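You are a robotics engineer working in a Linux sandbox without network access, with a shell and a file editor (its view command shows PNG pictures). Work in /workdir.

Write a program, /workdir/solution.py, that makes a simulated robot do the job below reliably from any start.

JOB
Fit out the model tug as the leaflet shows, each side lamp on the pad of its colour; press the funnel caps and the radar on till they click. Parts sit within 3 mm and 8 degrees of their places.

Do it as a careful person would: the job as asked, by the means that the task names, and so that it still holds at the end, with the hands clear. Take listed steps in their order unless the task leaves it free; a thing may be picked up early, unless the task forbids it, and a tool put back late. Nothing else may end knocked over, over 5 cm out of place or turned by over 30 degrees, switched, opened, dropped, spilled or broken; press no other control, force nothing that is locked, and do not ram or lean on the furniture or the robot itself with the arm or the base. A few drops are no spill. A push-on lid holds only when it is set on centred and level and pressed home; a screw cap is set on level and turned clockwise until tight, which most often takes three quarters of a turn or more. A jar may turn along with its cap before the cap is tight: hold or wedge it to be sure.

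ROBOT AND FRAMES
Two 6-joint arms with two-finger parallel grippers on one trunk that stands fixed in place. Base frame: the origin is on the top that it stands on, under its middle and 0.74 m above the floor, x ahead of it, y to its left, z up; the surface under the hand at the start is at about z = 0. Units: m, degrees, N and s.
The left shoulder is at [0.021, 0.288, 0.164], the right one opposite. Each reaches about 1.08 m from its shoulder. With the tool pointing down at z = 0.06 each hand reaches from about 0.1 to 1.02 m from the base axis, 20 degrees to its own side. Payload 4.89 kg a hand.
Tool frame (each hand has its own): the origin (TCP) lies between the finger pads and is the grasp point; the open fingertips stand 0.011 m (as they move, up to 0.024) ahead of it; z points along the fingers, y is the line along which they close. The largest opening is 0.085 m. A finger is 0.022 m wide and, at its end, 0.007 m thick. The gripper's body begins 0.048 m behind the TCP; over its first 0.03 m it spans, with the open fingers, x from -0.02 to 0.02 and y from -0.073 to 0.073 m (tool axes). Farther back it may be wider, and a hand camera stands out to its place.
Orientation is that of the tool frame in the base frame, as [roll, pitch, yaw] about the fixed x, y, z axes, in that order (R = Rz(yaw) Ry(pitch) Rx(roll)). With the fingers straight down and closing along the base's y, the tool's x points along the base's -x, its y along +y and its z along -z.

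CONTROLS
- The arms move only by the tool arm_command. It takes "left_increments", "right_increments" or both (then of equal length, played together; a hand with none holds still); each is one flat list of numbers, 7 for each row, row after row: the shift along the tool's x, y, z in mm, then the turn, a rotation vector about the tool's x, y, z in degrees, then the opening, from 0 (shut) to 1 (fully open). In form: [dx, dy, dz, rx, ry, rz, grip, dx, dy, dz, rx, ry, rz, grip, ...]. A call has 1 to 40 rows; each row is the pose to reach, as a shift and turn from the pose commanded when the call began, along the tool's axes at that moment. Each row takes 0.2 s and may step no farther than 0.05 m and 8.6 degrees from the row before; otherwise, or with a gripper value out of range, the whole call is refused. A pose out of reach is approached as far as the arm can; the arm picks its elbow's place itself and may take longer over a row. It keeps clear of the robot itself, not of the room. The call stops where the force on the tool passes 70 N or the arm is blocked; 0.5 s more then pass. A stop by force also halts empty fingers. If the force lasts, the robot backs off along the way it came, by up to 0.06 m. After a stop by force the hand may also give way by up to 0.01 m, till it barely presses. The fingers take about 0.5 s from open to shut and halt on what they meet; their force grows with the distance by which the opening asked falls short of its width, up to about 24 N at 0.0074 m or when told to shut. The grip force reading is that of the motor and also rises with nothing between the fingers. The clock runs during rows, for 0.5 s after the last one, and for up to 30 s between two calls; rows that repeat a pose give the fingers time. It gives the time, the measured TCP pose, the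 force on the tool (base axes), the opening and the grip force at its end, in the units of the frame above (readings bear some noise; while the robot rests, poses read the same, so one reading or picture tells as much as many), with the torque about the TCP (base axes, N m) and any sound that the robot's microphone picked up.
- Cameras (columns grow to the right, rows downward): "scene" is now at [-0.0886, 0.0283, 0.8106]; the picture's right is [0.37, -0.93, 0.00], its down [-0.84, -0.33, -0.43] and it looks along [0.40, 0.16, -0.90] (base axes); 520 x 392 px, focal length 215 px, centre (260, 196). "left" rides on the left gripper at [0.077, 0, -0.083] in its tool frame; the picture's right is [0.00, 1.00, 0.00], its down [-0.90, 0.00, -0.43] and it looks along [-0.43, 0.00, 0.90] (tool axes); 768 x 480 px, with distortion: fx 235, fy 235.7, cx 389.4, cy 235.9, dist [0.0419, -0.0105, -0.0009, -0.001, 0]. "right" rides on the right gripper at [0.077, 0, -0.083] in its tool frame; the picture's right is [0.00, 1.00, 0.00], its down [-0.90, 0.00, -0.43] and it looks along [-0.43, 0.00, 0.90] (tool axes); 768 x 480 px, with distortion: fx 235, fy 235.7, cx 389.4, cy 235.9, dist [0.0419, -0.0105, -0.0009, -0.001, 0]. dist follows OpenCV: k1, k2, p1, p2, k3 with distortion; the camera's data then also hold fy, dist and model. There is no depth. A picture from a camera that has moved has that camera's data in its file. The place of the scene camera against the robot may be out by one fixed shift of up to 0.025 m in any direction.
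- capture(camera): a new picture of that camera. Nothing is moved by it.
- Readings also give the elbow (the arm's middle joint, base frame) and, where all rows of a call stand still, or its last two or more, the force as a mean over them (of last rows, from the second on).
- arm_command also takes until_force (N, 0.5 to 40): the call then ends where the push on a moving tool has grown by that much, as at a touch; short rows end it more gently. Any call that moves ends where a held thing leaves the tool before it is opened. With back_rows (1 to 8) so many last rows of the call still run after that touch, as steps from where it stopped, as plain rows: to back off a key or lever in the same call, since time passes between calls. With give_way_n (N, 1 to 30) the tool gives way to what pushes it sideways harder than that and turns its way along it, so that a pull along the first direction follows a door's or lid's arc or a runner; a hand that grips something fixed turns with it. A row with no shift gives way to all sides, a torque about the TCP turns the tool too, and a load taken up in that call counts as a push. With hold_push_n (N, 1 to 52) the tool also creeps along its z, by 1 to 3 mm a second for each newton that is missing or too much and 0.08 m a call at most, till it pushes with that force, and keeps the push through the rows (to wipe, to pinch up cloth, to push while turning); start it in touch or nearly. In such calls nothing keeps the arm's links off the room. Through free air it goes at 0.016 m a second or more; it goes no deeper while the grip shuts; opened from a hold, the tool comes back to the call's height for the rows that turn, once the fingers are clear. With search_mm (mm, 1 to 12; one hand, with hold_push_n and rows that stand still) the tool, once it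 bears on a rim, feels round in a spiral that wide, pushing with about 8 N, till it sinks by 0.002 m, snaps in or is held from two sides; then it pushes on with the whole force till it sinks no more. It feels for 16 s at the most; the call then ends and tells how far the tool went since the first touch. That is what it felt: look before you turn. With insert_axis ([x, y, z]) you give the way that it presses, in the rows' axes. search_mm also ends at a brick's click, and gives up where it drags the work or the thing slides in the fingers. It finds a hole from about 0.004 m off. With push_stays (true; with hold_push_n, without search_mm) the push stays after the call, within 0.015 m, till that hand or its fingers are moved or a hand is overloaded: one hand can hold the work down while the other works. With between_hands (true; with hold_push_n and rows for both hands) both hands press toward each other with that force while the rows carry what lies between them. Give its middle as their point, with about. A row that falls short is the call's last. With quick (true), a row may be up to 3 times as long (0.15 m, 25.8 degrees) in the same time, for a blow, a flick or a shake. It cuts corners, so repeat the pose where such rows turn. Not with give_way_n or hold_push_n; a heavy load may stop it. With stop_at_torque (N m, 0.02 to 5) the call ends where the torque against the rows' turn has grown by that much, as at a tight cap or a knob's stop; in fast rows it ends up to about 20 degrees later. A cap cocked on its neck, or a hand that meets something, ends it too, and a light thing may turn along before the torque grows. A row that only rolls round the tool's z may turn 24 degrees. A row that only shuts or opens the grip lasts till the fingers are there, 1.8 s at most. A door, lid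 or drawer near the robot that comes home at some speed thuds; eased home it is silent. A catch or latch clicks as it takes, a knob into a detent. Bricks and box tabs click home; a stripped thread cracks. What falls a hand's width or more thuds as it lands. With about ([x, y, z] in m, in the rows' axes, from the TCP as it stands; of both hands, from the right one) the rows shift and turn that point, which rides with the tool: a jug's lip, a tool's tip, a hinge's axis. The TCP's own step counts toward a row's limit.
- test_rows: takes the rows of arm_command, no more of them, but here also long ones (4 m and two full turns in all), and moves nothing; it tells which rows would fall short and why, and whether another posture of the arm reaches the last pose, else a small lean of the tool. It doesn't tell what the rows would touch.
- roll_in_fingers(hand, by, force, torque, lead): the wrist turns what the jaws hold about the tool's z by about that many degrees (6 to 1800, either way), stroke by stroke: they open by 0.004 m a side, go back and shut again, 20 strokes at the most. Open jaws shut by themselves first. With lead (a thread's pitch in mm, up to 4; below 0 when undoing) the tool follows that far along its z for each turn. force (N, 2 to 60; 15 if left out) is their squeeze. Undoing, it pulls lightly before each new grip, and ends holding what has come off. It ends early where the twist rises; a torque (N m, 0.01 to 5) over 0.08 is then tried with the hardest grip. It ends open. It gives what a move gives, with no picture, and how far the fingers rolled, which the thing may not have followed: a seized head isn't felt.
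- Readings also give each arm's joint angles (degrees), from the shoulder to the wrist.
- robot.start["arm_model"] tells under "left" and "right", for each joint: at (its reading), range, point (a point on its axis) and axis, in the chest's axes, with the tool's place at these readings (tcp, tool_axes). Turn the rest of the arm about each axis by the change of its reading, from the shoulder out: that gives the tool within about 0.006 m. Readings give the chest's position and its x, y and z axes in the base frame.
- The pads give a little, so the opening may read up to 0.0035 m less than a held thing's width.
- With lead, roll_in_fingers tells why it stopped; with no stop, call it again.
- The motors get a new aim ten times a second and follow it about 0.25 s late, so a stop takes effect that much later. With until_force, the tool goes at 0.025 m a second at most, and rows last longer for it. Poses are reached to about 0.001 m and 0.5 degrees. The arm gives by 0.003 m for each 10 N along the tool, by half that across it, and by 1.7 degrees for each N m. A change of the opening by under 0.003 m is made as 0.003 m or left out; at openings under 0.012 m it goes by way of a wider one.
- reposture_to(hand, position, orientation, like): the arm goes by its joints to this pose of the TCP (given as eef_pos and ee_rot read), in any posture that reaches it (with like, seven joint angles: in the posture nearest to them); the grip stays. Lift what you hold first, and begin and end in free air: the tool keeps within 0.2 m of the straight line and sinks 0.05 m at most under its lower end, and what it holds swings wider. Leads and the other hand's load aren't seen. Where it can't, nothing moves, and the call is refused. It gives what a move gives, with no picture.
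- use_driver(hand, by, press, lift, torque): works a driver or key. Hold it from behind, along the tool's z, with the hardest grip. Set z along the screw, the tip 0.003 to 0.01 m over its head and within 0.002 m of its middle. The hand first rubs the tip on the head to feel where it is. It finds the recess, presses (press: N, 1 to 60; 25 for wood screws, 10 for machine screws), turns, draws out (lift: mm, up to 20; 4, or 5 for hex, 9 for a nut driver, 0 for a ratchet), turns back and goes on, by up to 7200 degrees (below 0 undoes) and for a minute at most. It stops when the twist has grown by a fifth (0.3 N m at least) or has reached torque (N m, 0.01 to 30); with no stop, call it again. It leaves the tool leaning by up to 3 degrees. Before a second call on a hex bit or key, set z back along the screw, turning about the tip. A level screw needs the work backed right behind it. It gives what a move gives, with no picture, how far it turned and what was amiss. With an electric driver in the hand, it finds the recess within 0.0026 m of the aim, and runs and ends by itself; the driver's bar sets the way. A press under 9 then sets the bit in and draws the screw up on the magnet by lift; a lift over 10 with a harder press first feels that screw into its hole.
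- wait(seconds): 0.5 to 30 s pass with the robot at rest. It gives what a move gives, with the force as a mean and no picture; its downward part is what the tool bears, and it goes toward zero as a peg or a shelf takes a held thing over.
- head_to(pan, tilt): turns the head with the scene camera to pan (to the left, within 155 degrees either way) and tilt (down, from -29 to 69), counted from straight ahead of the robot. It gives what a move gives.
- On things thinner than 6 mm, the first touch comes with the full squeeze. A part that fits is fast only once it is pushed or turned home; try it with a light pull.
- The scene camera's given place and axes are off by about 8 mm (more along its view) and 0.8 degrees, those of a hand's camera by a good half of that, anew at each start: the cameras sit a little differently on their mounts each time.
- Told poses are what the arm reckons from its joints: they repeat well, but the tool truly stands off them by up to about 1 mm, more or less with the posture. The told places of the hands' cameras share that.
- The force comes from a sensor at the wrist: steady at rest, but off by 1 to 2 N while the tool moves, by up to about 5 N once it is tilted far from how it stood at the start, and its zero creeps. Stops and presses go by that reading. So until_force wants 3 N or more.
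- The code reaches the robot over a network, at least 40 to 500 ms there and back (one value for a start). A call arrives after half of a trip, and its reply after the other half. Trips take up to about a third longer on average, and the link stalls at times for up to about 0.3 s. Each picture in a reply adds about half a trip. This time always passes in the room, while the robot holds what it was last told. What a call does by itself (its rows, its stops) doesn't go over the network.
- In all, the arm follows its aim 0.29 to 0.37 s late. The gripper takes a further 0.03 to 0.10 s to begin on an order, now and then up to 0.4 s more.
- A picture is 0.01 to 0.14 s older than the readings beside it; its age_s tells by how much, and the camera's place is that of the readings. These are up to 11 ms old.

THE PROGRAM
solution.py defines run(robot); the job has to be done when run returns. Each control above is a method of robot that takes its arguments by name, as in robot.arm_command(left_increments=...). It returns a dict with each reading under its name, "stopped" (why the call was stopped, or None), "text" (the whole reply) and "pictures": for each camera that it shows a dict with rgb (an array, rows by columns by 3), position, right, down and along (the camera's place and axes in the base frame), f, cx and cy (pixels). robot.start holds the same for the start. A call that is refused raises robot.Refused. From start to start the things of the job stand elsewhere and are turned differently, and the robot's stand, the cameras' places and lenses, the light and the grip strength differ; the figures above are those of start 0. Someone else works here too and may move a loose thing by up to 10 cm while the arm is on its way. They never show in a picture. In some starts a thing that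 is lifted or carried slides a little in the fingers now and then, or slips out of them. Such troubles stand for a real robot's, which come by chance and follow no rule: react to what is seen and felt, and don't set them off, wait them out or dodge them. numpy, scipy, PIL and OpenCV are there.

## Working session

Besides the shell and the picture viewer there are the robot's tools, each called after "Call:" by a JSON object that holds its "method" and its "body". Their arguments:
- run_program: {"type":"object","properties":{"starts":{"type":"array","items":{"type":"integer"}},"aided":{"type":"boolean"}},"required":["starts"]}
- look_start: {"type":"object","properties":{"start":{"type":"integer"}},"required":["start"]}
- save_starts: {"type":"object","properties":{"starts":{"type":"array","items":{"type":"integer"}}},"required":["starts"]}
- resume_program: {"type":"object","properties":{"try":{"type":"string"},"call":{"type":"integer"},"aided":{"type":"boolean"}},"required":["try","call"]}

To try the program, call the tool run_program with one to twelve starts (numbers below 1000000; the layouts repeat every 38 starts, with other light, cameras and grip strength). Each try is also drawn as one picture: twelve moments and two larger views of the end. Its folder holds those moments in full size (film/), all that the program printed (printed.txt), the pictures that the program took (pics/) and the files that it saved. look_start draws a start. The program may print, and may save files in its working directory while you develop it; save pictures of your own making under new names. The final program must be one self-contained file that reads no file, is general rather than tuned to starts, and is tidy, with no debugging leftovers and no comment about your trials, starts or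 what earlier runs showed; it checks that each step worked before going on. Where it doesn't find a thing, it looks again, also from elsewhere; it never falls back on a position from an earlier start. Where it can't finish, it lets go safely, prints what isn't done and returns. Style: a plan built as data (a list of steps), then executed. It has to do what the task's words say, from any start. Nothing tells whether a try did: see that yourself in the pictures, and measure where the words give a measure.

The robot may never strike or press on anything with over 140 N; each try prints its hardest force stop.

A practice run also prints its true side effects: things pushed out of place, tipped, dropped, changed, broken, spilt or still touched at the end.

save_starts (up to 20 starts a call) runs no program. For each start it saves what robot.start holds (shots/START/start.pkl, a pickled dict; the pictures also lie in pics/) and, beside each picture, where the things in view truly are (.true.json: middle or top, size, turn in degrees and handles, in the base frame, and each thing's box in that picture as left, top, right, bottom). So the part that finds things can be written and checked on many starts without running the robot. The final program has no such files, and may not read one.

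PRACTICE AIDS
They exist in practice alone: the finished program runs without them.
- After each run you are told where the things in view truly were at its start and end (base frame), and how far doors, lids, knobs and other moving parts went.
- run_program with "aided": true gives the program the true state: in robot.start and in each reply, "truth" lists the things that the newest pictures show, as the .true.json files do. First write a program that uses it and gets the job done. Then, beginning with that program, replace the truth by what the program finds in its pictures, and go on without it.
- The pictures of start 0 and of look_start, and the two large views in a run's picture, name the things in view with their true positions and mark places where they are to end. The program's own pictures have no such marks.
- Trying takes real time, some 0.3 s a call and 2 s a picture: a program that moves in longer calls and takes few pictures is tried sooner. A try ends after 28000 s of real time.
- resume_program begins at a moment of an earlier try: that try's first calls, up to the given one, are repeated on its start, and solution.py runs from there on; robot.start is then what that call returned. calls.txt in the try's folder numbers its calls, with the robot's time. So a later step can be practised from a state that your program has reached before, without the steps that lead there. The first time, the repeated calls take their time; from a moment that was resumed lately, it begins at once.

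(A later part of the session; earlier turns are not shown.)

```bash
cd /workdir && cat src/f_search.py src/g_world.py
```

```text
# ---------------------------------------------------------------- searching for a shape by its colours

RANDOM = np.random.default_rng(0)


def agreement(shape, rotations, positions, windows):
    """For each pose, up to 1: how far the pictures show the shape's paints inside its outline and not just outside."""
    skin, shell, _ = shape.probes
    points = np.c_[np.r_[skin[:, :3], shell[:, :3]], np.ones(len(skin) + len(shell), np.float32)].T
    total = 0
    for view, codes in windows:
        back = inverse(view.pose)
        R, t = np.float32(back[:3, :3] @ rotations), np.float32(apply(back, positions))
        local = (np.concatenate([R, t[:, :, None]], axis=2).reshape(-1, 4) @ points).reshape(len(R), 3, -1)
        scale = view.camera.focus / np.maximum(local[:, 2], 0.001)
        u, v = (np.clip(local[:, k] * scale + (view.camera.middle[k] + 0.5), 0, view.camera.size[k] - 1).astype(np.int32) for k in (0, 1))
        seen = codes[v, u]
        eye = -np.einsum("hji,hj->hi", R, t)
        facing, one, other = (eye @ normals.T - np.einsum("ij,ij->i", rows[:, :3], normals)
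                              for rows, normals in ((skin, skin[:, 3:6]), (shell, shell[:, 6:9]), (shell, shell[:, 9:12])))
        inner, outer = np.maximum(facing, 0), (one * other < 0) * shell[:, 12]
        inside, outside = np.hsplit(shape_likeness(shape)[seen], [len(skin)])
        inside = np.maximum(0.4 * inside, likeness_table()[skin[:, 6].astype(int), seen[:, :len(skin)]])
        total = total + (inner * (inside - 0.5)).sum(axis=1) / (inner.sum(axis=1) + 1e-9)
        total = total - (outer * (outside - 0.5)).sum(axis=1) / (outer.sum(axis=1) + 1e-9)
    return total / len(windows)


def upright_turns(ups, yaws):
    """Rotations that bring each of these directions of a shape to the top and then turn it about the vertical."""
    axes = np.cross(ups, UP) + [1e-9, 0, 0]
    tilts = Rotation.from_rotvec(unit(axes) * np.arccos(np.clip(unit(ups)[:, 2:], -1, 1)))
    return (Rotation.from_euler("z", np.reshape(yaws, (-1, 1)), degrees=True) * tilts).as_matrix()


def search(shape, spot, spread, windows, floor, ups, hinges=np.zeros((1, 3)), yaws=(-180, 180), count=1200):
    """Climbs from many resting poses round a spot, some tipped about one of the hinges, to those that agree best with the pictures."""
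    feet = np.r_[shape.corners[ConvexHull(shape.corners).vertices][::1 + len(shape.corners) // 100], shape.skin[::1 + len(shape.skin) // 120, :3]]
    free = [hinges.any(), hinges.any(), 1]

    def rated(rotations, centres):
        positions = np.c_[centres, np.zeros(len(centres))] - rotations @ shape.centre
        points = feet @ rotations.transpose(0, 2, 1) + positions[:, None]
        positions[:, 2] += (floor(points) - points[..., 2]).max(axis=1)
        return agreement(shape, rotations, positions, windows), rotations, centres, positions

    picks = np.where(RANDOM.random(count) < 0.4, 0, RANDOM.integers(len(ups), size=count))
    tips = Rotation.from_rotvec(np.maximum(RANDOM.uniform(-0.5, 0.65, (count, 1)), 0) * RANDOM.choice(hinges, count)).as_matrix()
    best = rated(tips @ upright_turns(ups[picks], RANDOM.uniform(*yaws, count)), spot[:2] + RANDOM.normal(0, spread, (count, 2)))
    for keep, step in ((48, 1), (32, 0.8), (24, 0.6), (16, 0.45), (12, 0.3), (10, 0.2), (8, 0.15), (8, 0.1)):
        ranks, standing = np.argsort(-best[0]), best[1][:, 2, 2] > 0.7
        order = np.union1d(ranks[standing[ranks]][:keep // 2], ranks[~standing[ranks]][:keep // 2 + 2])
        rotations, centres = (np.repeat(column[order], 12, axis=0) for column in best[1:3])
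        size = step * RANDOM.random((len(centres), 1)) * (np.arange(len(centres)) % 12 > 0)[:, None]
        turns = RANDOM.normal(0, 0.5, (len(centres), 3)) * size * np.where(RANDOM.random(size.shape) < 0.5, free, UP)
        tried = rated(Rotation.from_rotvec(turns).as_matrix() @ rotations, centres + RANDOM.normal(0, 0.3 * shape.radius, centres.shape) * size)
        winners = tried[0].reshape(-1, 12).argmax(axis=1) + 12 * np.arange(len(order))
        best = [column[winners] for column in tried]
    return [(best[0][k], pose(best[3][k], best[1][k])) for k in np.argsort(-best[0])]


class Votes:
    """The colours that several pictures show just above each cell of the table."""
    CELL = 0.003

    def __init__(self, views, floor, bodies, low=(0.0, -0.58), high=(0.62, 0.62)):
        x, y = np.meshgrid(*(np.arange(a, b, self.CELL) for a, b in zip(low, high)), indexing="ij")
        self.cells = np.stack([x, y, x], axis=-1)
        self.cells[..., 2] = floor(self.cells) + 0.011
        self.ballots, self.turnout = [], np.zeros(x.size, np.float32)
        for view in views:
            points = apply(inverse(view.pose), self.cells.reshape(-1, 3))
            pixels, ranges = view.camera.project(points), np.linalg.norm(points, axis=1)
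            rows = np.flatnonzero(view.camera.frames(pixels) & (points[:, 2] > 0.05) & (ranges < 0.45))
            rows = rows[~view.hidden(points[rows], bodies)]
            u, v = np.rint(pixels[rows]).astype(int).T
            weights = np.float32((0.3 / np.maximum(ranges[rows], 0.2)) ** 3)
            self.ballots.append((rows, colour_codes(view.image[v, u] / 16), weights))
            self.turnout[rows] += weights

    def spots(self, shape):
        """The places where the shape's paints gather in a patch of about its size, likeliest first."""
        tally = np.zeros_like(self.turnout)
        for rows, codes, weights in self.ballots:
            tally[rows] += weights * shape_likeness(shape)[codes]
        tally = (tally / (self.turnout + 0.1)).reshape(self.cells.shape[:2]) ** 2
        size = 0.3 * np.ptp(shape.corners[:, :2], axis=0).min() / self.CELL
        peaks = ndimage.gaussian_filter(tally, size) - 0.8 * ndimage.gaussian_filter(tally, 3 * size)
        tops = (peaks == ndimage.maximum_filter(peaks, int(2 * size) + 5)) & (peaks > 0.04)
        return list(self.cells[tops][np.argsort(-peaks[tops])])


# ---------------------------------------------------------------- what is where

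KIT = {"deckhouse": 1, "roof": 1, "wheelhouse": 1, "work boat": 1, "funnel": 2, "capstan": 1, "radar": 1, "winch": 1,
       "mast": 1, "funnel cap": 2, "red lamp": 1, "green lamp": 1, "searchlight": 1, "bollard": 4}
ROUND = {"funnel", "capstan", "mast", "funnel cap", "red lamp", "green lamp", "bollard"}
TWO_WAY = {"work boat", "winch", "radar"}
ABOARD = 0.06  # a thing whose middle is higher than this lies on the tug


def middle_frame(body):
    return pose(body.centre, rot("z", heading(body.pose[:3, 0])))


class World:
    def __init__(self):
        self.mat = self.leaflet = self.hull = None
        self.mount, self.loose, self.fitted = Body("head mount", SHAPES["head mount"], np.eye(4)), [], []

    @property
    def bodies(self):
        return [body for body in (self.mount, self.leaflet, self.hull, *self.fitted, *self.loose) if body]

    def at_turn_of(self, part):
        """The world as it will be when the last part of this kind is due, with no other part left loose."""
        future, last = copy.copy(self), max(k for k, step in enumerate(PLAN) if step.part == part.name)
        future.loose, future.fitted = [part], [Body(step.part, SHAPES[step.part], self.hull.pose @ step.place) for step in PLAN[:last]]
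        return future

    def off_mat(self, points):
        """How far the points lie outside the mat's edge; below 0 inside."""
        offset = np.abs((points[..., :2] - self.mat.pose[:2, 3]) @ self.mat.pose[:2, :2]) - self.mat.shape.corners.max(axis=0)[:2]
        return np.maximum(offset[..., 0], offset[..., 1])

    def floor(self, points):
        return MAT_HEIGHT * (self.off_mat(points) < 0) if self.mat else 0 * points[..., 0]

    def ground(self, aboard):
        """The floor's height as a function; aboard, that of the tug's upper faces, pegs aside, where they are higher."""
        if not aboard:
            return self.floor
        points = np.vstack([apply(body.pose, body.shape.skin[body.shape.skin[:, 6] != PAINT_INDEX["peg"], :3]) for body in (self.hull, *self.fitted)])
        corner, heights = self.hull.centre[:2] - 0.2, np.zeros((200, 200))

        def cells(points):
            return tuple(np.moveaxis(np.clip((points[..., :2] - corner) / 0.002, 0, 199).astype(int), -1, 0))

        np.maximum.at(heights, cells(points), points[:, 2])
        heights = ndimage.grey_closing(heights, 5)
        return lambda points: np.maximum(self.floor(points), heights[cells(points)])

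    def best_views(self, centre, views, count, ignore=None):
        """Of the views that see this place, near ones from differing directions."""
        others, offers, chosen = [body for body in self.bodies if body is not ignore], [], []
        for view in views:
            point = apply(inverse(view.pose), centre + np.array([[0, 0, 0.006], [0, 0, 0.015]]))
            if point[0, 2] > 0.04 and view.camera.frames(view.camera.project(point), 8).all() and not view.hidden(point, others).any():
                offers.append((view, unit(view.pose[:3, 3] - centre), np.linalg.norm(point[0])))
        while offers and len(chosen) < count:
            offers.sort(key=lambda offer: offer[2] * (1 + sum(np.exp(-angle_between(offer[1], taken[1]) / 20) for taken in chosen)))
            chosen.append(offers.pop(0))
        return [view for view, _, reach in chosen if reach < 2.2 * chosen[0][2]]

    def hinges(self, spot, radius):
        """The axes about which a thing at this spot may be tipped: any on the tug, one at the mat's edge, else none."""
        if spot[2] > ABOARD:
            return np.array([rot("z", yaw)[0] for yaw in range(0, 360, 15)])
        steps = 0.008 * np.eye(3)
        outward = unit(self.off_mat(spot + steps) - self.off_mat(spot - steps))
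        return np.cross(UP, outward)[None] * (abs(self.off_mat(spot)) < radius + 0.006)

    def edge_share(self, body, views, shape):
        """The share of a shape's edges that the views show at the body's pose."""
        drawn, others = replace(body, shape=shape), [other for other in self.bodies if other is not body]
        return fit([Unknown([], body.pose, (1,) * 6)], [(view, drawn) for view in views], others, (1.5,))

    def detail(self, body, views):
        """How well the body's edges and its pegs show; they tell poses apart that fill the same space."""
        return 2 * self.edge_share(body, views, body.shape) + self.edge_share(body, views, body.shape.pegs)

    def recognise(self, name, spot, views, tries=3):
        """The part of this kind that best explains the pictures of a spot, or None. The search is repeated while few edges match."""
        shape, views, best = SHAPES[name], self.best_views(spot, views, 4), []
        windows = [(view, view.window(spot, 1.4 * shape.radius + 0.006, self.bodies)) for view in views]
        hinges, ground = self.hinges(spot, shape.radius), self.ground(spot[2] > ABOARD)

        def refined(T):
            body, tipping = Body(name, shape, T), 8 if hinges.any() else 2
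            unknown = Unknown([body], middle_frame(body), (2, 2, 1.5, tipping, tipping, 8))
            body.edges = fit([unknown], [(view, body) for view in views], self.bodies, (3, 2, 1.5))
            body.mark = body.edges + agreement(shape, body.pose[None, :3, :3], body.pose[None, :3, 3], windows)[0] - 0.25 * (tilt(T) > 135)
            return body

        for _ in range(tries if views else 0):
            found, poses = search(shape, spot, 0.25 * shape.radius, windows, ground, shape.rests, hinges), []
            if found[0][0] < 0.2:
                break
            for score, T in found:
                if score > found[0][0] - 0.2 and all(self.differs(name, T, other) for other in poses):
                    poses.append(T)
            options = sorted(map(refined, poses), key=lambda body: -body.mark - 2 * body.edges)
            best += [body for upright in (True, False) for body in [body for body in options if (tilt(body.pose) < 45) == upright][:1]]
            for _ in range(2):
                options = best + [refined(T) for body in best for T in self.lookalikes(name, body.pose)]
                best = [max(options, key=lambda body: body.mark + self.detail(body, views))]
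            if best[0].edges > 0.15 or best[0].mark < 0.4:
                break
        return best[0] if best else None

    @staticmethod
    def lookalikes(name, T):
        """The poses that fill nearly the same space."""
        shape, axis = SHAPES[name], "y" if name in TWO_WAY else "z"
        turns = [] if name in ROUND or name == "radar" else [turn(axis, angle) for angle in ((180,) if name == "deckhouse" else (90, 180, 270))]
        if 60 < tilt(T) < 120 and name not in TWO_WAY:
            flip = pose(rotation=T[:3, :3].T @ rot("z", 180) @ T[:3, :3])
            turns += [flip] + [flip @ other for other in turns]
        return [T @ pose(shape.centre) @ other @ pose(-shape.centre) for other in turns]

    @staticmethod
    def differs(name, A, B):
        centre, spin = SHAPES[name].centre, angle_between(A[:3, 0], B[:3, 0])
        spin = 0 if name in ROUND else min(spin, 180 - spin) if name in TWO_WAY else spin
        return spin > 20 or angle_between(A[:3, 2], B[:3, 2]) > 15 or np.linalg.norm(apply(A, centre) - apply(B, centre)) > 0.005

    def taken(self, spot):
        """Whether a known body or the robot stands at this spot."""
        near = [body for body in self.bodies if np.linalg.norm(body.centre - spot) < body.shape.radius + 0.01]
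        return (np.hypot(spot[0] - BASE_XY[0], abs(spot[1]) - BASE_XY[1]) < 0.088 or
                any(solid.depth(apply(inverse(body.pose), spot[None]))[0] > -0.004 for body in near for solid in body.shape.solids))

    def missing(self):
        names = [body.name for body in self.loose + self.fitted]
        return [name for name, count in KIT.items() for _ in range(count - names.count(name))]

    def find_parts(self, views, names=KIT, lowest=0.45, aboard=True):
        """Adds the missing parts that the views show; sure matches go first, so each spot gets the kind that suits it."""
        votes, offers = Votes(views, self.ground(aboard), [body for body in self.bodies if body not in self.loose]), []
        spots = {name: votes.spots(SHAPES[name]) for name in names if name in self.missing()}
        for least, tries in ((1.05, 1), (0.85, 4), (0.7, 8), (lowest, 8)):
            for name in (name for name in spots if name in self.missing()):
                free, count = [spot for spot in spots[name] if not self.taken(spot)], tries * self.missing().count(name)
                offers += filter(None, (self.recognise(name, spot, views) for spot in free[:count]))
                spots[name] = free[count:]
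            for body in sorted(offers, key=lambda body: -body.mark - 2 * min(body.edges, 0.15)):
                if body.mark > max(least, lowest, 0.6 * (body.centre[2] > ABOARD)) and body.name in self.missing() and not self.taken(body.centre):
                    body.sure = body.mark > 0.7 and body.name in ROUND and self.level_height(body) is not None
                    self.loose.append(body)

    def find_large(self, name, spot, spread, views, yaws, slack):
        """The share of the edges of the mat, the leaflet or the hull that the views show, and that thing."""
        shape = SHAPES[name]
        windows = [(view, view.window(np.array(spot), 1, [])) for view in views]
        body = Body(name, shape, search(shape, np.array(spot), spread, windows, self.floor, UP[None], yaws=yaws)[0][1])
        unknown, sightings = Unknown([body], middle_frame(body), slack), [(view, body) for view in views]
        length, breadth = ("xs", "ys") if name == "hull" else ("ys", "xs")
        flips = [np.eye(4), turn("z", 180)] if name == "hull" else [np.eye(4)]
        fit_from([T @ flip for T in grid(**{length: range(-40, 41, 20)}) for flip in flips], unknown, sightings, [], (12, 7, 4))
        fit_from(grid(**{breadth: range(-24, 25, 8)}), unknown, sightings, [], (6, 4, 3))
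        return fit_from(grid(**{length: range(-15, 16, 5)}), unknown, sightings, [], (6, 4, 3)), body

    def find_room(self, views):
        """Finds the mat, the leaflet behind it and the hull. Returns whether all three show well."""
        self.mat = None
        mat, self.mat = self.find_large("mat", (0.32, 0, 0), 0.06, views, (-15, 15), (10, 10, 0.02, 0.002, 0.002, 3))
        leaflet, self.leaflet = self.find_large("leaflet", apply(self.mat.pose, (0.27, 0, 0)), 0.03, views, (-15, 15), (10, 10, 0.1, 0.02, 0.3, 3))
        hull, self.hull = self.find_large("hull", self.mat.centre - (0.05, 0, 0), 0.08, views, (-180, 180), (10, 10, 2, 2, 2, 5))
        dev.log('room', mat, leaflet, hull)  #dev
        self.hull.mark = 0.8 * hull
        return min(mat, leaflet, hull) > 0.07

    def find_hull(self, views):
        """Finds the hull anew, with what is on it, near where it was. Returns whether it shows well there."""
        yaw, bodies = heading(self.hull.pose[:3, 0]), [self.hull, *self.fitted]
        share, found = self.find_large("hull", self.hull.centre, 0.05, views, (yaw - 60, yaw + 60), (10, 10, 2, 2, 2, 5))
        dev.log("FIND HULL", share, dev.change(self.hull.pose, found.pose))  #dev
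        if share > 0.5 * self.hull.mark:
            Unknown(bodies, self.hull.pose, (1,) * 6).move_to(found.pose)
        return self.track_hull(views, self.hull.centre)

    def level_height(self, body):
        """The height of the floor if the body can only stand level on it, else None."""
        if tilt(body.pose) > 12 or body.pose[2, 3] > MAT_HEIGHT + 0.004:
            return None
        if self.off_mat(apply(body.pose, body.shape.corners[body.shape.corners[:, 2] < MM])).max() < 0.001:
            return MAT_HEIGHT
        return 0.0 if self.off_mat(apply(body.pose, body.shape.cloud)).min() > 0.001 and body.pose[2, 3] < 0.004 else None

    def unknown(self, body, slack):
        """The moves open to a body; one that stands level is first set level on its floor."""
        unknown, height = Unknown([body], middle_frame(body), slack), self.level_height(body)
        if height is not None:
            unknown = Unknown([body], body.pose, (*slack[:2], 0.02, 0.02, 0.02, slack[5]))
            unknown.start = pose((*body.pose[:2, 3], height), turn_onto(body.pose[:3, 2], UP) @ body.pose[:3, :3])
            unknown.move_to(unknown.start)
        return unknown

    def calibrate(self, views, pads):
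        """Fits the cameras' mounts and the things' poses to each other; pads are sightings of each hand's own pads."""
        cameras = [Unknown([view.camera], view.camera.pose, (3, 3, 3, 0.6, 0.6, 0.6)) for view, _ in pads]
        things = [self.unknown(body, (2, 2, 2, 3, 3, 3)) for body in (self.hull, *self.loose)]
        things.append(Unknown([self.mat], self.mat.pose, (3, 3, 0.02, 0.002, 0.002, 1)))
        sightings = [(view, body) for body in self.loose for view in self.best_views(body.centre, views, 6, body)]
        sightings += [(view, body) for body in (self.mat, self.hull) for view in views]
        fit(cameras + things, sightings + pads, self.bodies, (2, 1.5) if self.loose else (6, 4, 2.5, 1.5),
            lambda body, points: 8 if body.rides else 0.3 if body is self.mat else 1)

    def mark(self, body, views):
        """Up to 2: how well the body's edges and colours agree with the views."""
        edges, others = self.edge_share(body, views, body.shape), [other for other in self.bodies if other is not body]
        windows = [(view, view.window(body.centre, 1.3 * body.shape.radius, others)) for view in views]
        return edges + agreement(body.shape, body.pose[None, :3, :3], body.pose[None, :3, 3], windows)[0]

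    def confirm(self, part, view):
        """Refits a loose part to a new view. Returns whether it is still about where it was."""
        before, views = part.pose, [view] + part.views * (self.level_height(part) is None)
        fit_from(grid((0, -2, 2), (0, -2, 2)), self.unknown(part, (2, 2, 1, 3, 3, 5)), [(v, part) for v in views], self.bodies, (4, 2.5, 1.5))
        mark = self.mark(part, [view])
        dev.log("confirm", mark, part.mark, dev.change(before, part.pose))  #dev
        dev.keep("confirm", view, [part], before)  #dev
        return mark > 0.35 * part.mark

    def settle_held(self, held, view):
        """Refits a part on which the fingers have just closed; it still rests where it lay."""
        unknown = Unknown([held], pose(held.centre), (0.7, 0.3, 0.3, 1, 1.5, 1))
        share = fit([unknown], [(view, held)], [], (3, 2, 1.5))
        dev.log("settled", share, unknown.moved[:3] * 1000, np.degrees(unknown.moved[3:]))  #dev
        dev.keep("held", view, [held])  #dev

    def track_held(self, held, view):
        """Follows a part in the fingers. One that has stayed or slid straight down is still sure; one that was shoved aside is not."""
        before, down = held.pose, turn_onto(UP, unit(-view.tool[2, :3] * (1, 0, 1)))
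        sole = View(view.image, view.camera, view.tool, [body for body in view.riders if body is not held])

        def moved_by(shifts, slack):
            moved = replace(held, pose=before)
            offsets = [T @ turn("y", pitch) for T in shifts for pitch in (0, -8, 8)]
            return fit_from(offsets, Unknown([moved], pose(moved.centre, down), slack), [(sole, moved)], [], (3, 2, 1.5)), moved.pose

        share = fit([Unknown([held], pose(held.centre), (0.15, 0.15, 0.15, 0.4, 0.6, 0.4))], [(view, held)], [], (2, 1.5))
        slid = moved_by(grid(zs=range(2, 13, 2)), (0.4, 0.3, 1.5, 1, 3, 1))
        dev.log("SLID" if slid[0] > 1.4 * share + 0.02 else "held", share, slid[0], dev.change(pose(apply(before, held.shape.centre), before[:3, :3]), pose(apply(slid[1], held.shape.centre), slid[1][:3, :3])))  #dev
        if slid[0] > 1.4 * share + 0.02:
            share, held.pose = slid
        if share < 0.17:
            shoved = moved_by(grid(xs=(-6, -4, -2, 2, 4, 6)), (1.5, 0.3, 0.4, 1, 3, 1))
            if shoved[0] > 1.5 * share + 0.05:
                held.pose = shoved[1]
                held.sure &= np.linalg.norm(held.centre - apply(before, held.shape.centre)) < 0.0012
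                dev.log("SHOVED", shoved[0], dev.change(before, shoved[1]))  #dev
        dev.keep("held", view, [held], before)  #dev

    def track_hull(self, views, focus):
        """Refits the hull with what is on it; edges near the focus count most. Returns whether it is still about where it was."""
        hull, bodies = self.hull, [self.hull, *self.fitted]
        sightings, before = [(view, body) for view in views for body in bodies], self.hull.pose

        def refit():
            return fit([Unknown(bodies, pose(focus, hull.pose[:3, :3]), (2, 2, 1, 0.5, 0.5, 1.5))], sightings, self.bodies, (4, 2.5, 1.5),
                       lambda body, points: 0.2 + 1 / (1 + np.sum((apply(body.pose, points) - focus) ** 2, axis=1) / 0.04 ** 2))

        share = refit()
        if share < 0.7 * hull.mark:
            offsets = [T @ turn("x", roll) for T in grid((0, -6, 6), (0, -5, 5)) for roll in (0, -4, 4)]
            fit_from(offsets, Unknown(bodies, hull.pose, (4, 4, 2, 3, 1.5, 3)), sightings, self.bodies, (6, 4, 2.5))
            dev.log("HULL refit", share)  #dev
            share = refit()
        dev.log("hull", share, dev.change(before, hull.pose))  #dev
        dev.keep("hull", views[0], bodies)  #dev
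        if share < 0.45 * hull.mark:
            Unknown(bodies, hull.pose, (1,) * 6).move_to(before)
            return False
        hull.mark += 0.2 * (share - hull.mark)
        return True

    @staticmethod
    def at(part, seat):
        """Whether the part's pose is that of the seat, as near as the job asks."""
        spin = angle_between(part.pose[:3, 0], seat[:3, 0])
        spin = 0 if part.name in ROUND else min(spin, 180 - spin) if part.name in TWO_WAY else spin
        return distance(seat, part.pose) < 0.0025 and max(spin, angle_between(part.pose[:3, 2], seat[:3, 2])) < 5

    @staticmethod
    def bears(part, other):
        """Whether the other part stands on this one."""
        foot = apply(inverse(part.pose), other.pose[:3, 3] - 0.002 * UP)
        return any(solid.depth(foot[None])[0] > 0 for solid in part.shape.solids)

    def sits(self, part, views):
        """Whether the views show a fitted part at its place, and the right way round."""
        seat, options = part.pose, []
        for T in (seat, *self.lookalikes(part.name, seat)):
            part.pose = T
            fit([Unknown([part], pose(part.centre, T[:3, :3]), (1, 1, 1, 1.5, 1.5, 6))], [(view, part) for view in views], self.bodies)
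            options.append((self.mark(part, views) + self.detail(part, views) + 0.15 * (T is seat), part.pose))
        part.pose = max(options, key=lambda option: option[0])[1]
        shows = self.edge_share(part, views, part.shape) > 0.11 or self.mark(part, views) > 0.45
        dev.log("sits", part.name, self.mark(part, views), self.edge_share(part, views, part.shape), dev.change(seat, part.pose), np.array([100 * o[0] for o in options[:4] if len(options) > 1]))  #dev
        dev.keep("sits", views[0], [part], seat)  #dev
        good, part.pose = shows and self.at(part, seat), seat
        part.views = views if part.name == "roof" else []
        return good

    def place_of(self, step):
        """A step's place in the hull's frame; a lamp goes on the side where the roof shows the pad of its colour."""
        place = step.place
        if step.pad is None:
            return place
        roof = next(body for body in self.fitted if body.name == "roof")
        ring = np.array([(np.cos(a), np.sin(a), 0) for a in np.radians(ANY)]) * 0.0055 + 0.0004 * UP

        def likeness(place):
            total = 0
            for view in roof.views:
                points = apply(view.seen(self.hull) @ place, ring)
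                u, v = np.rint(view.camera.project(points[~view.hidden(points, [roof])])).astype(int).T
                red, green, _ = np.log(view.image[v, u] / 16 + 20).T
                total += np.mean(green - red if step.pad == "green" else red - green) if len(u) else 0
            return total

        dev.log("pads", step.pad, likeness(place), likeness(mirrored(place, -1)))  #dev
        return max(place, mirrored(place, -1), key=likeness)
```

```bash
cd /workdir && cat src/l_job.py
```

```text
# ---------------------------------------------------------------- doing the job

# Where the left hand's camera stands to survey the table, with the tool's yaw and lean; the right hand mirrors it.
SURVEY = [((0.17, 0.10, 0.27), 0, 10), ((0.28, 0.13, 0.25), 0, -5), ((0.41, 0.10, 0.26), 0, 15), ((0.41, 0.33, 0.26), 0, 10),
          ((0.30, 0.36, 0.26), 0, 25), ((0.33, 0.30, 0.26), -80, 10), ((0.30, 0.08, 0.25), -90, 10), ((0.34, 0.27, 0.25), 70, 10),
          ((0.24, 0.16, 0.25), 70, 5)]
ROUNDS, MOVES_PER_STEP, FAILURES_PER_STEP = 3, 16, 2


class Job:
    def __init__(self, robot):
        self.hands = {name: Hand(robot, name) for name in SIDES}
        self.world, self.hand, self.refused = World(), None, []
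        self.done = {}  # for each step that is done, its part
        self.way_out = None  # the pose to which the working hand withdraws while it is down among the things

    # Moving about: one hand works while the other is parked.

    def travel(self, goal, opening=WIDEST):
        hand = self.hand
        if not hand.held and opening < hand.opening:
            hand.set_opening(opening)
        hand.opening = hand.opening if hand.held else opening
        path = Space(self.world, hand.side).route(hand.aim, goal, max(hand.opening, hand.width), hand.held, (0, 0.004, 0.01))
        if path is None:
            raise Obstructed("there is no clear way")
        hand.play(path)

    def withdraw(self):
        if self.way_out is not None:
            goal, self.way_out = self.way_out, None
            self.hand.line(goal, 0.012)

    def use(self, name):
        """Parks the hand that is at work, unless it is the named one, which then takes over."""
        if self.hand and self.hand.name != name:
            self.travel(forward(PARK_JOINTS, self.hand.side))
        self.hand = self.hands.get(name)
        return self.hand

    # Looking.

    def look_from(self, name, T):
        """A list with the picture from this tool pose; an empty one if the hand can't get there."""
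        try:
            self.use(name)
            self.travel(T)
        except Obstructed:
            return []
        return [self.hand.look()]

    def prepare(self):
        """Parks both hands, surveys the table and calibrates the cameras on what they saw."""
        world, hands, overview = self.world, [self.hands["right"], self.hands["left"]], []
        for hand in hands:
            hand.line(shifted(hand.aim, UP * (0.45 - hand.aim[2, 3])))
        for change in ((0, 0, 0, 0, 0, 0), (-15, 0, 25, 25, 0, -15), (-15, 10, 25, 35, 0, -45)):
            for hand in hands:
                hand.play(sweep(hand.aim, forward(PARK_JOINTS + change, hand.side), hand.side))
                overview.append(hand.look())
                if any(change):
                    hand.play(sweep(hand.aim, forward(PARK_JOINTS, hand.side), hand.side))
            if world.find_room(overview):
                break
        else:
            raise Trouble("the mat, the leaflet or the hull is not to be seen")
        views = self.survey(0)
        pads = [aim_at_pads([view for view in views if view.camera is hand.camera], hand.width) for hand in hands]
        for _ in range(2):
            world.find_room(overview + views[::2])
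            world.calibrate(views, pads)
        world.find_parts(views, aboard=False)
        world.calibrate(views, pads)
        dev.surveyed(self)  #dev

    def survey(self, scatter):
        """Pictures of the whole table, from places scattered by so much round the usual ones."""
        views = []
        for hand in sorted(self.hands.values(), key=lambda hand: hand is not self.hand):
            space = Space(self.world, hand.side)
            for position, yaw, lean in SURVEY:
                T = tool_down(position + RANDOM.uniform(-scatter, scatter, 3), yaw + 1000 * RANDOM.uniform(-scatter, scatter), lean)
                T = mirrored(T @ pose(-hand.camera.pose[:3, 3] * (1, hand.side, 1)), hand.side)
                choices = (shifted(T, (0, -inward * hand.side, lift)) for inward in (0, 0.04, 0.08, 0.12) for lift in (0, 0.03, 0.06, 0.1))
                T = next((T for T in choices if space.hand_gap(T, WIDEST) >= FAR and space.arm_gap(T) > -0.005), None)
                views += [] if T is None else self.look_from(hand.name, T)
        return views

    def views_of(self, subject, count, reaches=(0.17, 0.2, 0.24, 0.3)):
        """Close pictures of a body from differing directions."""
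        spaces, views, offers = {name: Space(self.world, side) for name, side in SIDES.items()}, [], []
        others, skin = [body for body in self.world.bodies if body is not subject], subject.shape.probes[0][:40, :3]
        for hand, yaw, lean in itertools.product(self.hands.values(), ANY[::2], (-12, 5, 25, 45)):
            for reach in reaches:
                T = tool_down(subject.centre, yaw, lean) @ pose(-apply(hand.camera.pose, (0, 0, reach)))
                view = View(None, hand.camera, T, [])
                if spaces[hand.name].arm_gap(T) > 0.005 and spaces[hand.name].hand_gap(T, WIDEST) >= FAR:
                    covered = view.hidden(apply(view.seen(subject), skin), others).mean()
                    offers.append((hand, view, 8 * reach + 0.5 * (lean > 30) + 4 * covered))
                    break

        def cost(offer):
            hand, view, base = offer
            alike = sum(2 * np.exp(-angle_between(view.pose[:3, 2], other.pose[:3, 2]) / 25) for other in views)
            return base + alike + (twist(hand.tool, view.tool) / 300 if hand is self.hand else 0.8) + abs(joints_for(view.tool, hand.side)[5]) / 500

        for _ in range(2 * count):
            if offers and len(views) < count:
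                offers.sort(key=cost)
                hand, view, _ = offers.pop(0)
                views += self.look_from(hand.name, view.tool)
        return views

    def inspect(self, part):
        """Finds out anew, from close by, whether and how a loose part lies at its place or near it."""
        world = self.world
        views = self.views_of(part, 3)
        world.loose.remove(part)
        found = world.recognise(part.name, part.centre, views, 8)
        dev.log("inspect", part.name, *([found.mark, found.edges, dev.change(part.pose, found.pose), tilt(found.pose)] if found else []))  #dev
        if found and found.mark > max(0.5, 0.6 * part.mark):
            found.views, found.sure = views, True
            world.loose.append(found)
        else:
            world.find_parts(views, [part.name], max(0.55, 0.6 * part.mark))

    def search_table(self, name):
        """Finds all loose parts anew, for the sake of one of this kind."""
        views = self.survey(0.03)
        self.world.loose = []
        self.find_hull(views, self.world.hull.centre)
        self.world.find_parts(views)
        dev.surveyed(self)  #dev
        if not any(part.name == name for part in self.world.loose):
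            raise Failure(f"no {name} is to be seen")

    def find_hull(self, views, focus):
        """Brings the hull's pose up to date. Returns whether it was about where it was thought to be."""
        world = self.world
        if views and world.track_hull(views, focus):
            return True
        self.withdraw()
        views = [self.hand.look()] if self.hand.held else self.views_of(world.hull, 3, (0.37, 0.43))
        if not (views and world.find_hull(views)):
            raise Trouble("the hull is not to be found")
        return False

    # Handling.

    def pick(self, move):
        world, hand, part = self.world, self.use(move.hand), move.part
        self.travel(shifted(part.pose @ move.tool, move.way), move.opening)
        for _ in range(3):
            before, part.sure = part.pose, False
            if not world.confirm(part, hand.look()):
                raise Obstructed(f"the {part.name} does not show where it was")
            if distance(before @ move.tool, part.pose @ move.tool) < 0.0015 and twist(before, part.pose) < 3:
                break
            hand.line(shifted(part.pose @ move.tool, move.way))
        grasp, back = part.pose @ move.tool, unit(move.way)
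        self.way_out = shifted(grasp, move.way)
        if hand.feel(shifted(grasp, 0.004 * back), 6, 0.005) or hand.feel(grasp, 6, 0.002):
            if distance(hand.tool, grasp) > 0.003:
                raise Obstructed(f"the fingers met something on the way to the {part.name}")
        dev.log("at grasp", dev.change(grasp, hand.tool), hand.force)  #dev
        hand.set_opening(0)
        dev.log("width", hand.width * 1000, move.width * 1000, hand.force)  #dev
        if not -0.004 < hand.width - move.width < 0.003:
            raise (Trouble if hand.width < 0.002 else Obstructed)(f"the fingers did not close on the {part.name} as they should")
        world.loose.remove(part)
        error = inverse(hand.tool) @ grasp
        settled = pose(error[:3, 3] * (1, 0, 1), from_rotvec(rotvec(error[:3, :3]) * (0, 1, 0)))
        hand.held = replace(part, pose=settled @ inverse(move.tool), rides=True, sure=True, views=[])
        world.settle_held(hand.held, hand.look())
        self.withdraw()

    def look_at_held(self):
        """A picture from the working hand, by which the part's pose in the fingers is brought up to date."""
        view = self.hand.look()
        if self.hand.width < 0.002:
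            raise Trouble("the part slipped out of the fingers")
        self.world.track_held(self.hand.held, view)
        return view

    def let_go(self):
        """Opens the fingers just enough and lifts the hand away. Returns the part as it was left."""
        hand = self.hand
        part, hand.held = replace(hand.held, pose=hand.tool @ hand.held.pose, rides=False), None
        hand.set_opening(hand.width + LET_GO)
        self.way_out = shifted(hand.aim, UP * standoff(part, part.pose))
        return part

    def put_down(self, goal):
        hand, held = self.hand, self.hand.held
        self.travel(shifted(goal @ inverse(held.pose), UP * standoff(held, goal)))
        self.look_at_held()
        rest, self.way_out = goal @ inverse(held.pose), hand.aim
        if not hand.feel(shifted(rest, UP * 0.006), 4, 0.005):
            hand.feel(shifted(rest, -UP * 0.008), 3)
        part = self.let_go()
        part.sure, part.can_wait = part.sure and tilt(goal) < 45, True
        self.world.loose.append(part)
        self.withdraw()

    def fit_on(self, place):
        """Sets the held part on its pegs and lets go of it; place is its pose there in the hull's frame. Returns the part."""
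        world, hand, held = self.world, self.hand, self.hand.held

        def above(height):
            return world.hull.pose @ place @ pose(UP * height) @ inverse(held.pose)

        def offset():
            return (inverse(world.hull.pose @ place) @ hand.tool @ held.pose)[:3, 3]

        def move_by(x, y, z):
            return shifted(hand.aim, (world.hull.pose @ place)[:3, :3] @ (x, y, z))

        def sight():
            if not self.find_hull([self.look_at_held()], apply(world.hull.pose, place[:3, 3])):
                raise Trouble("the hull has moved")
            if not held.sure:
                raise Trouble(f"the {held.name} has shifted in the fingers")

        self.travel(shifted(above(0), UP * standoff(held, place)))
        sight()
        self.way_out = shifted(above(0), UP * standoff(held, place))
        hand.line(above(PEG_HEIGHT + 0.008), 0.012)
        for attempt in range(3):
            sight()
            hand.line(above(PEG_HEIGHT + 0.003))
            dev.log("lined up", offset() * 1000)  #dev
            if np.linalg.norm(offset()[:2]) > 0.0004:
                hand.line(move_by(*-0.6 * offset()[:2], -MM))
            hand.clicked = False
            hand.feel(move_by(0, 0, -offset()[2] - 0.007), 8)
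            dev.log("lowered", offset() * 1000)  #dev
            if attempt and offset()[2] > 0.005:
                hand.send([hand.aim] * 2, hold_push_n=10, search_mm=2 + attempt, insert_axis=(-above(0)[:3, :3].T @ world.hull.pose[:3, 2]).tolist())
                dev.log("searched", offset() * 1000, dev.text()[1:])  #dev
            held.sure = offset()[2] > -0.0025 or hand.clicked
            if held.sure and offset()[2] < 0.005:
                break
            hand.line(move_by(0, 0, PEG_HEIGHT + 0.005 - offset()[2]))
        else:
            raise Failure(f"the {held.name} does not go onto its peg")
        if offset()[2] > 0.0015:
            hand.feel(move_by(0, 0, -offset()[2] - 0.006), 13)
            dev.log("pushed", offset() * 1000)  #dev
        part = self.let_go()
        part.clicked = hand.clicked
        return part

    def check(self, part, views):
        """Makes sure by eye, with a closer look if these views leave doubt, that a fitted part sits at its place; if not, it is loose again."""
        world = self.world
        if views and self.find_hull(views, part.centre) and world.sits(part, views):
            return
        views = self.views_of(part, 3)
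        self.find_hull(views, part.centre)
        if not views or world.sits(part, views):
            return
        world.fitted.remove(part)
        world.loose.append(part)
        self.done = {step: other for step, other in self.done.items() if other is not part}
        print(f"The {part.name} does not sit as it should.")
        self.inspect(part)

    def press_home(self, part):
        """Presses on a fitted part's top with the shut fingertips till it clicks."""
        axis, top = part.pose[:3, 2], apply(part.pose, UP * part.shape.corners[:, 2].max())
        name, touching = Planner(self.world, self.hand.name, self.refused).press(part, top)
        hand = self.use(name)
        self.travel(shifted(touching, UP * 0.04), 0)
        self.way_out, hand.clicked = hand.aim, False
        for force in (32, 40, 40):
            hand.line(shifted(touching, 0.004 * axis), 0.012)
            hand.feel(shifted(touching, -0.02 * axis), force)
            dev.log("pressed", force, dev.change(touching, hand.tool), hand.clicked)  #dev
            if hand.clicked:
                break
        part.clicked = hand.clicked
        self.withdraw()

    def recover(self):
        """Brings the working hand clear of things and what it holds back to the mat; a part that has fallen is looked for."""
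        world, hand, fallen = self.world, self.hand, None
        if hand.held:
            hand.set_opening(0)
            if hand.width < 0.002:
                fallen = self.let_go()
                fallen.pose, fallen.sure = pose((*fallen.centre[:2], world.ground(True)(fallen.centre))), False
        elif hand.opening == 0 and self.way_out is not None:
            hand.set_opening(hand.width + LET_GO)
        self.withdraw()
        if hand.held:
            goal = Planner(world, hand.name, self.refused).unload(hand.name, hand.tool, hand.held)
            if goal is None:
                raise Trouble(f"there is no room to set the {hand.held.name} down")
            self.put_down(goal)
        if fallen:
            world.loose.append(fallen)
            self.inspect(fallen)

    # The steps.

    def advance(self, step):
        """Makes the next move toward getting a step's part onto its place."""
        world = self.world
        parts, place = [part for part in world.loose if part.name == step.part], world.place_of(step)
        if not parts:
            return self.search_table(step.part)
        for part in parts:
            if part.sure and world.at(part, world.hull.pose @ place):
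                world.loose.remove(part)
                return self.accept(step, part, place)
        planner = Planner(world, self.hand.name, self.refused)
        move = planner.rescue(step.part) or planner.next_move(parts, world.hull.pose @ place)
        dev.log("move", move and move.part.name, move and dev.describe(move))  #dev
        if move is None:
            self.refused.clear()
            doubtful = min(parts, key=lambda part: part.sure)
            self.inspect(doubtful)
            raise (Failure if doubtful.sure else Trouble)(f"there is no way to take the {step.part}")
        if not move.part.sure:
            return self.inspect(move.part)
        place, aimed_at = inverse(world.hull.pose) @ move.goal, move.part.pose @ move.tool
        try:
            self.pick(move)
            aimed_at = move.goal @ move.tool
            if not move.final:
                return self.put_down(move.goal)
            part = self.fit_on(place)
        except (Obstructed, Failure):
            self.refused.append((move.hand, aimed_at))
            raise
        self.accept(step, part, place)
        self.withdraw()
        self.check(part, [self.hand.look()])

    def accept(self, step, part, place):
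        part.pose, self.done[step] = self.world.hull.pose @ place, part
        self.world.fitted.append(part)

    def carry_out(self, step):
        """Returns whether the step's part is in place, and has been pressed if it has to click."""
        failures = 0
        for _ in range(MOVES_PER_STEP):
            try:
                self.recover()
                if step not in self.done:
                    if failures == FAILURES_PER_STEP:
                        break
                    self.advance(step)
                    continue
                if step.click and not self.done[step].clicked:
                    self.press_home(self.done[step])
                return True
            except Trouble as trouble:
                print(f"{step.part}: {trouble}")
                dev.log("TROUBLE", trouble)  #dev
                failures += isinstance(trouble, Failure)
        return False

    def review(self):
        """Looks the tug over: each part that bears no other must sit at its place, and with it those below."""
        world = self.world
        self.recover()
        for part in world.fitted[::-1]:
            if not any(world.bears(part, other) for other in world.fitted):
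                self.check(part, self.views_of(part, 1))

    def undone(self):
        return [step for step in PLAN if step not in self.done or step.click and not self.done[step].clicked]

    def finish(self):
        """Leaves the hands empty and parked."""
        for _ in range(3 if self.hand else 0):
            try:
                self.recover()
                self.use(None)
                return
            except Trouble as trouble:
                print(f"Clearing the hands: {trouble}")


def run(robot):
    robot = dev.wrap(robot)  #dev
    job = Job(robot)
    try:
        job.prepare()
        dev.checkpoint(job, 0)  #dev
        for _ in range(ROUNDS):
            for step in job.undone():
                if not job.carry_out(step):
                    break
                dev.checkpoint(job, PLAN.index(step) + 1)  #dev
            job.review()
            if not job.undone():
                break
    except Trouble as trouble:
        print(trouble)
    finally:
        job.finish()
        dev.finish(job)  #dev
    print("Not done: " + ", ".join(step.part for step in job.undone()) if job.undone() else "The tug is fitted out.")
```

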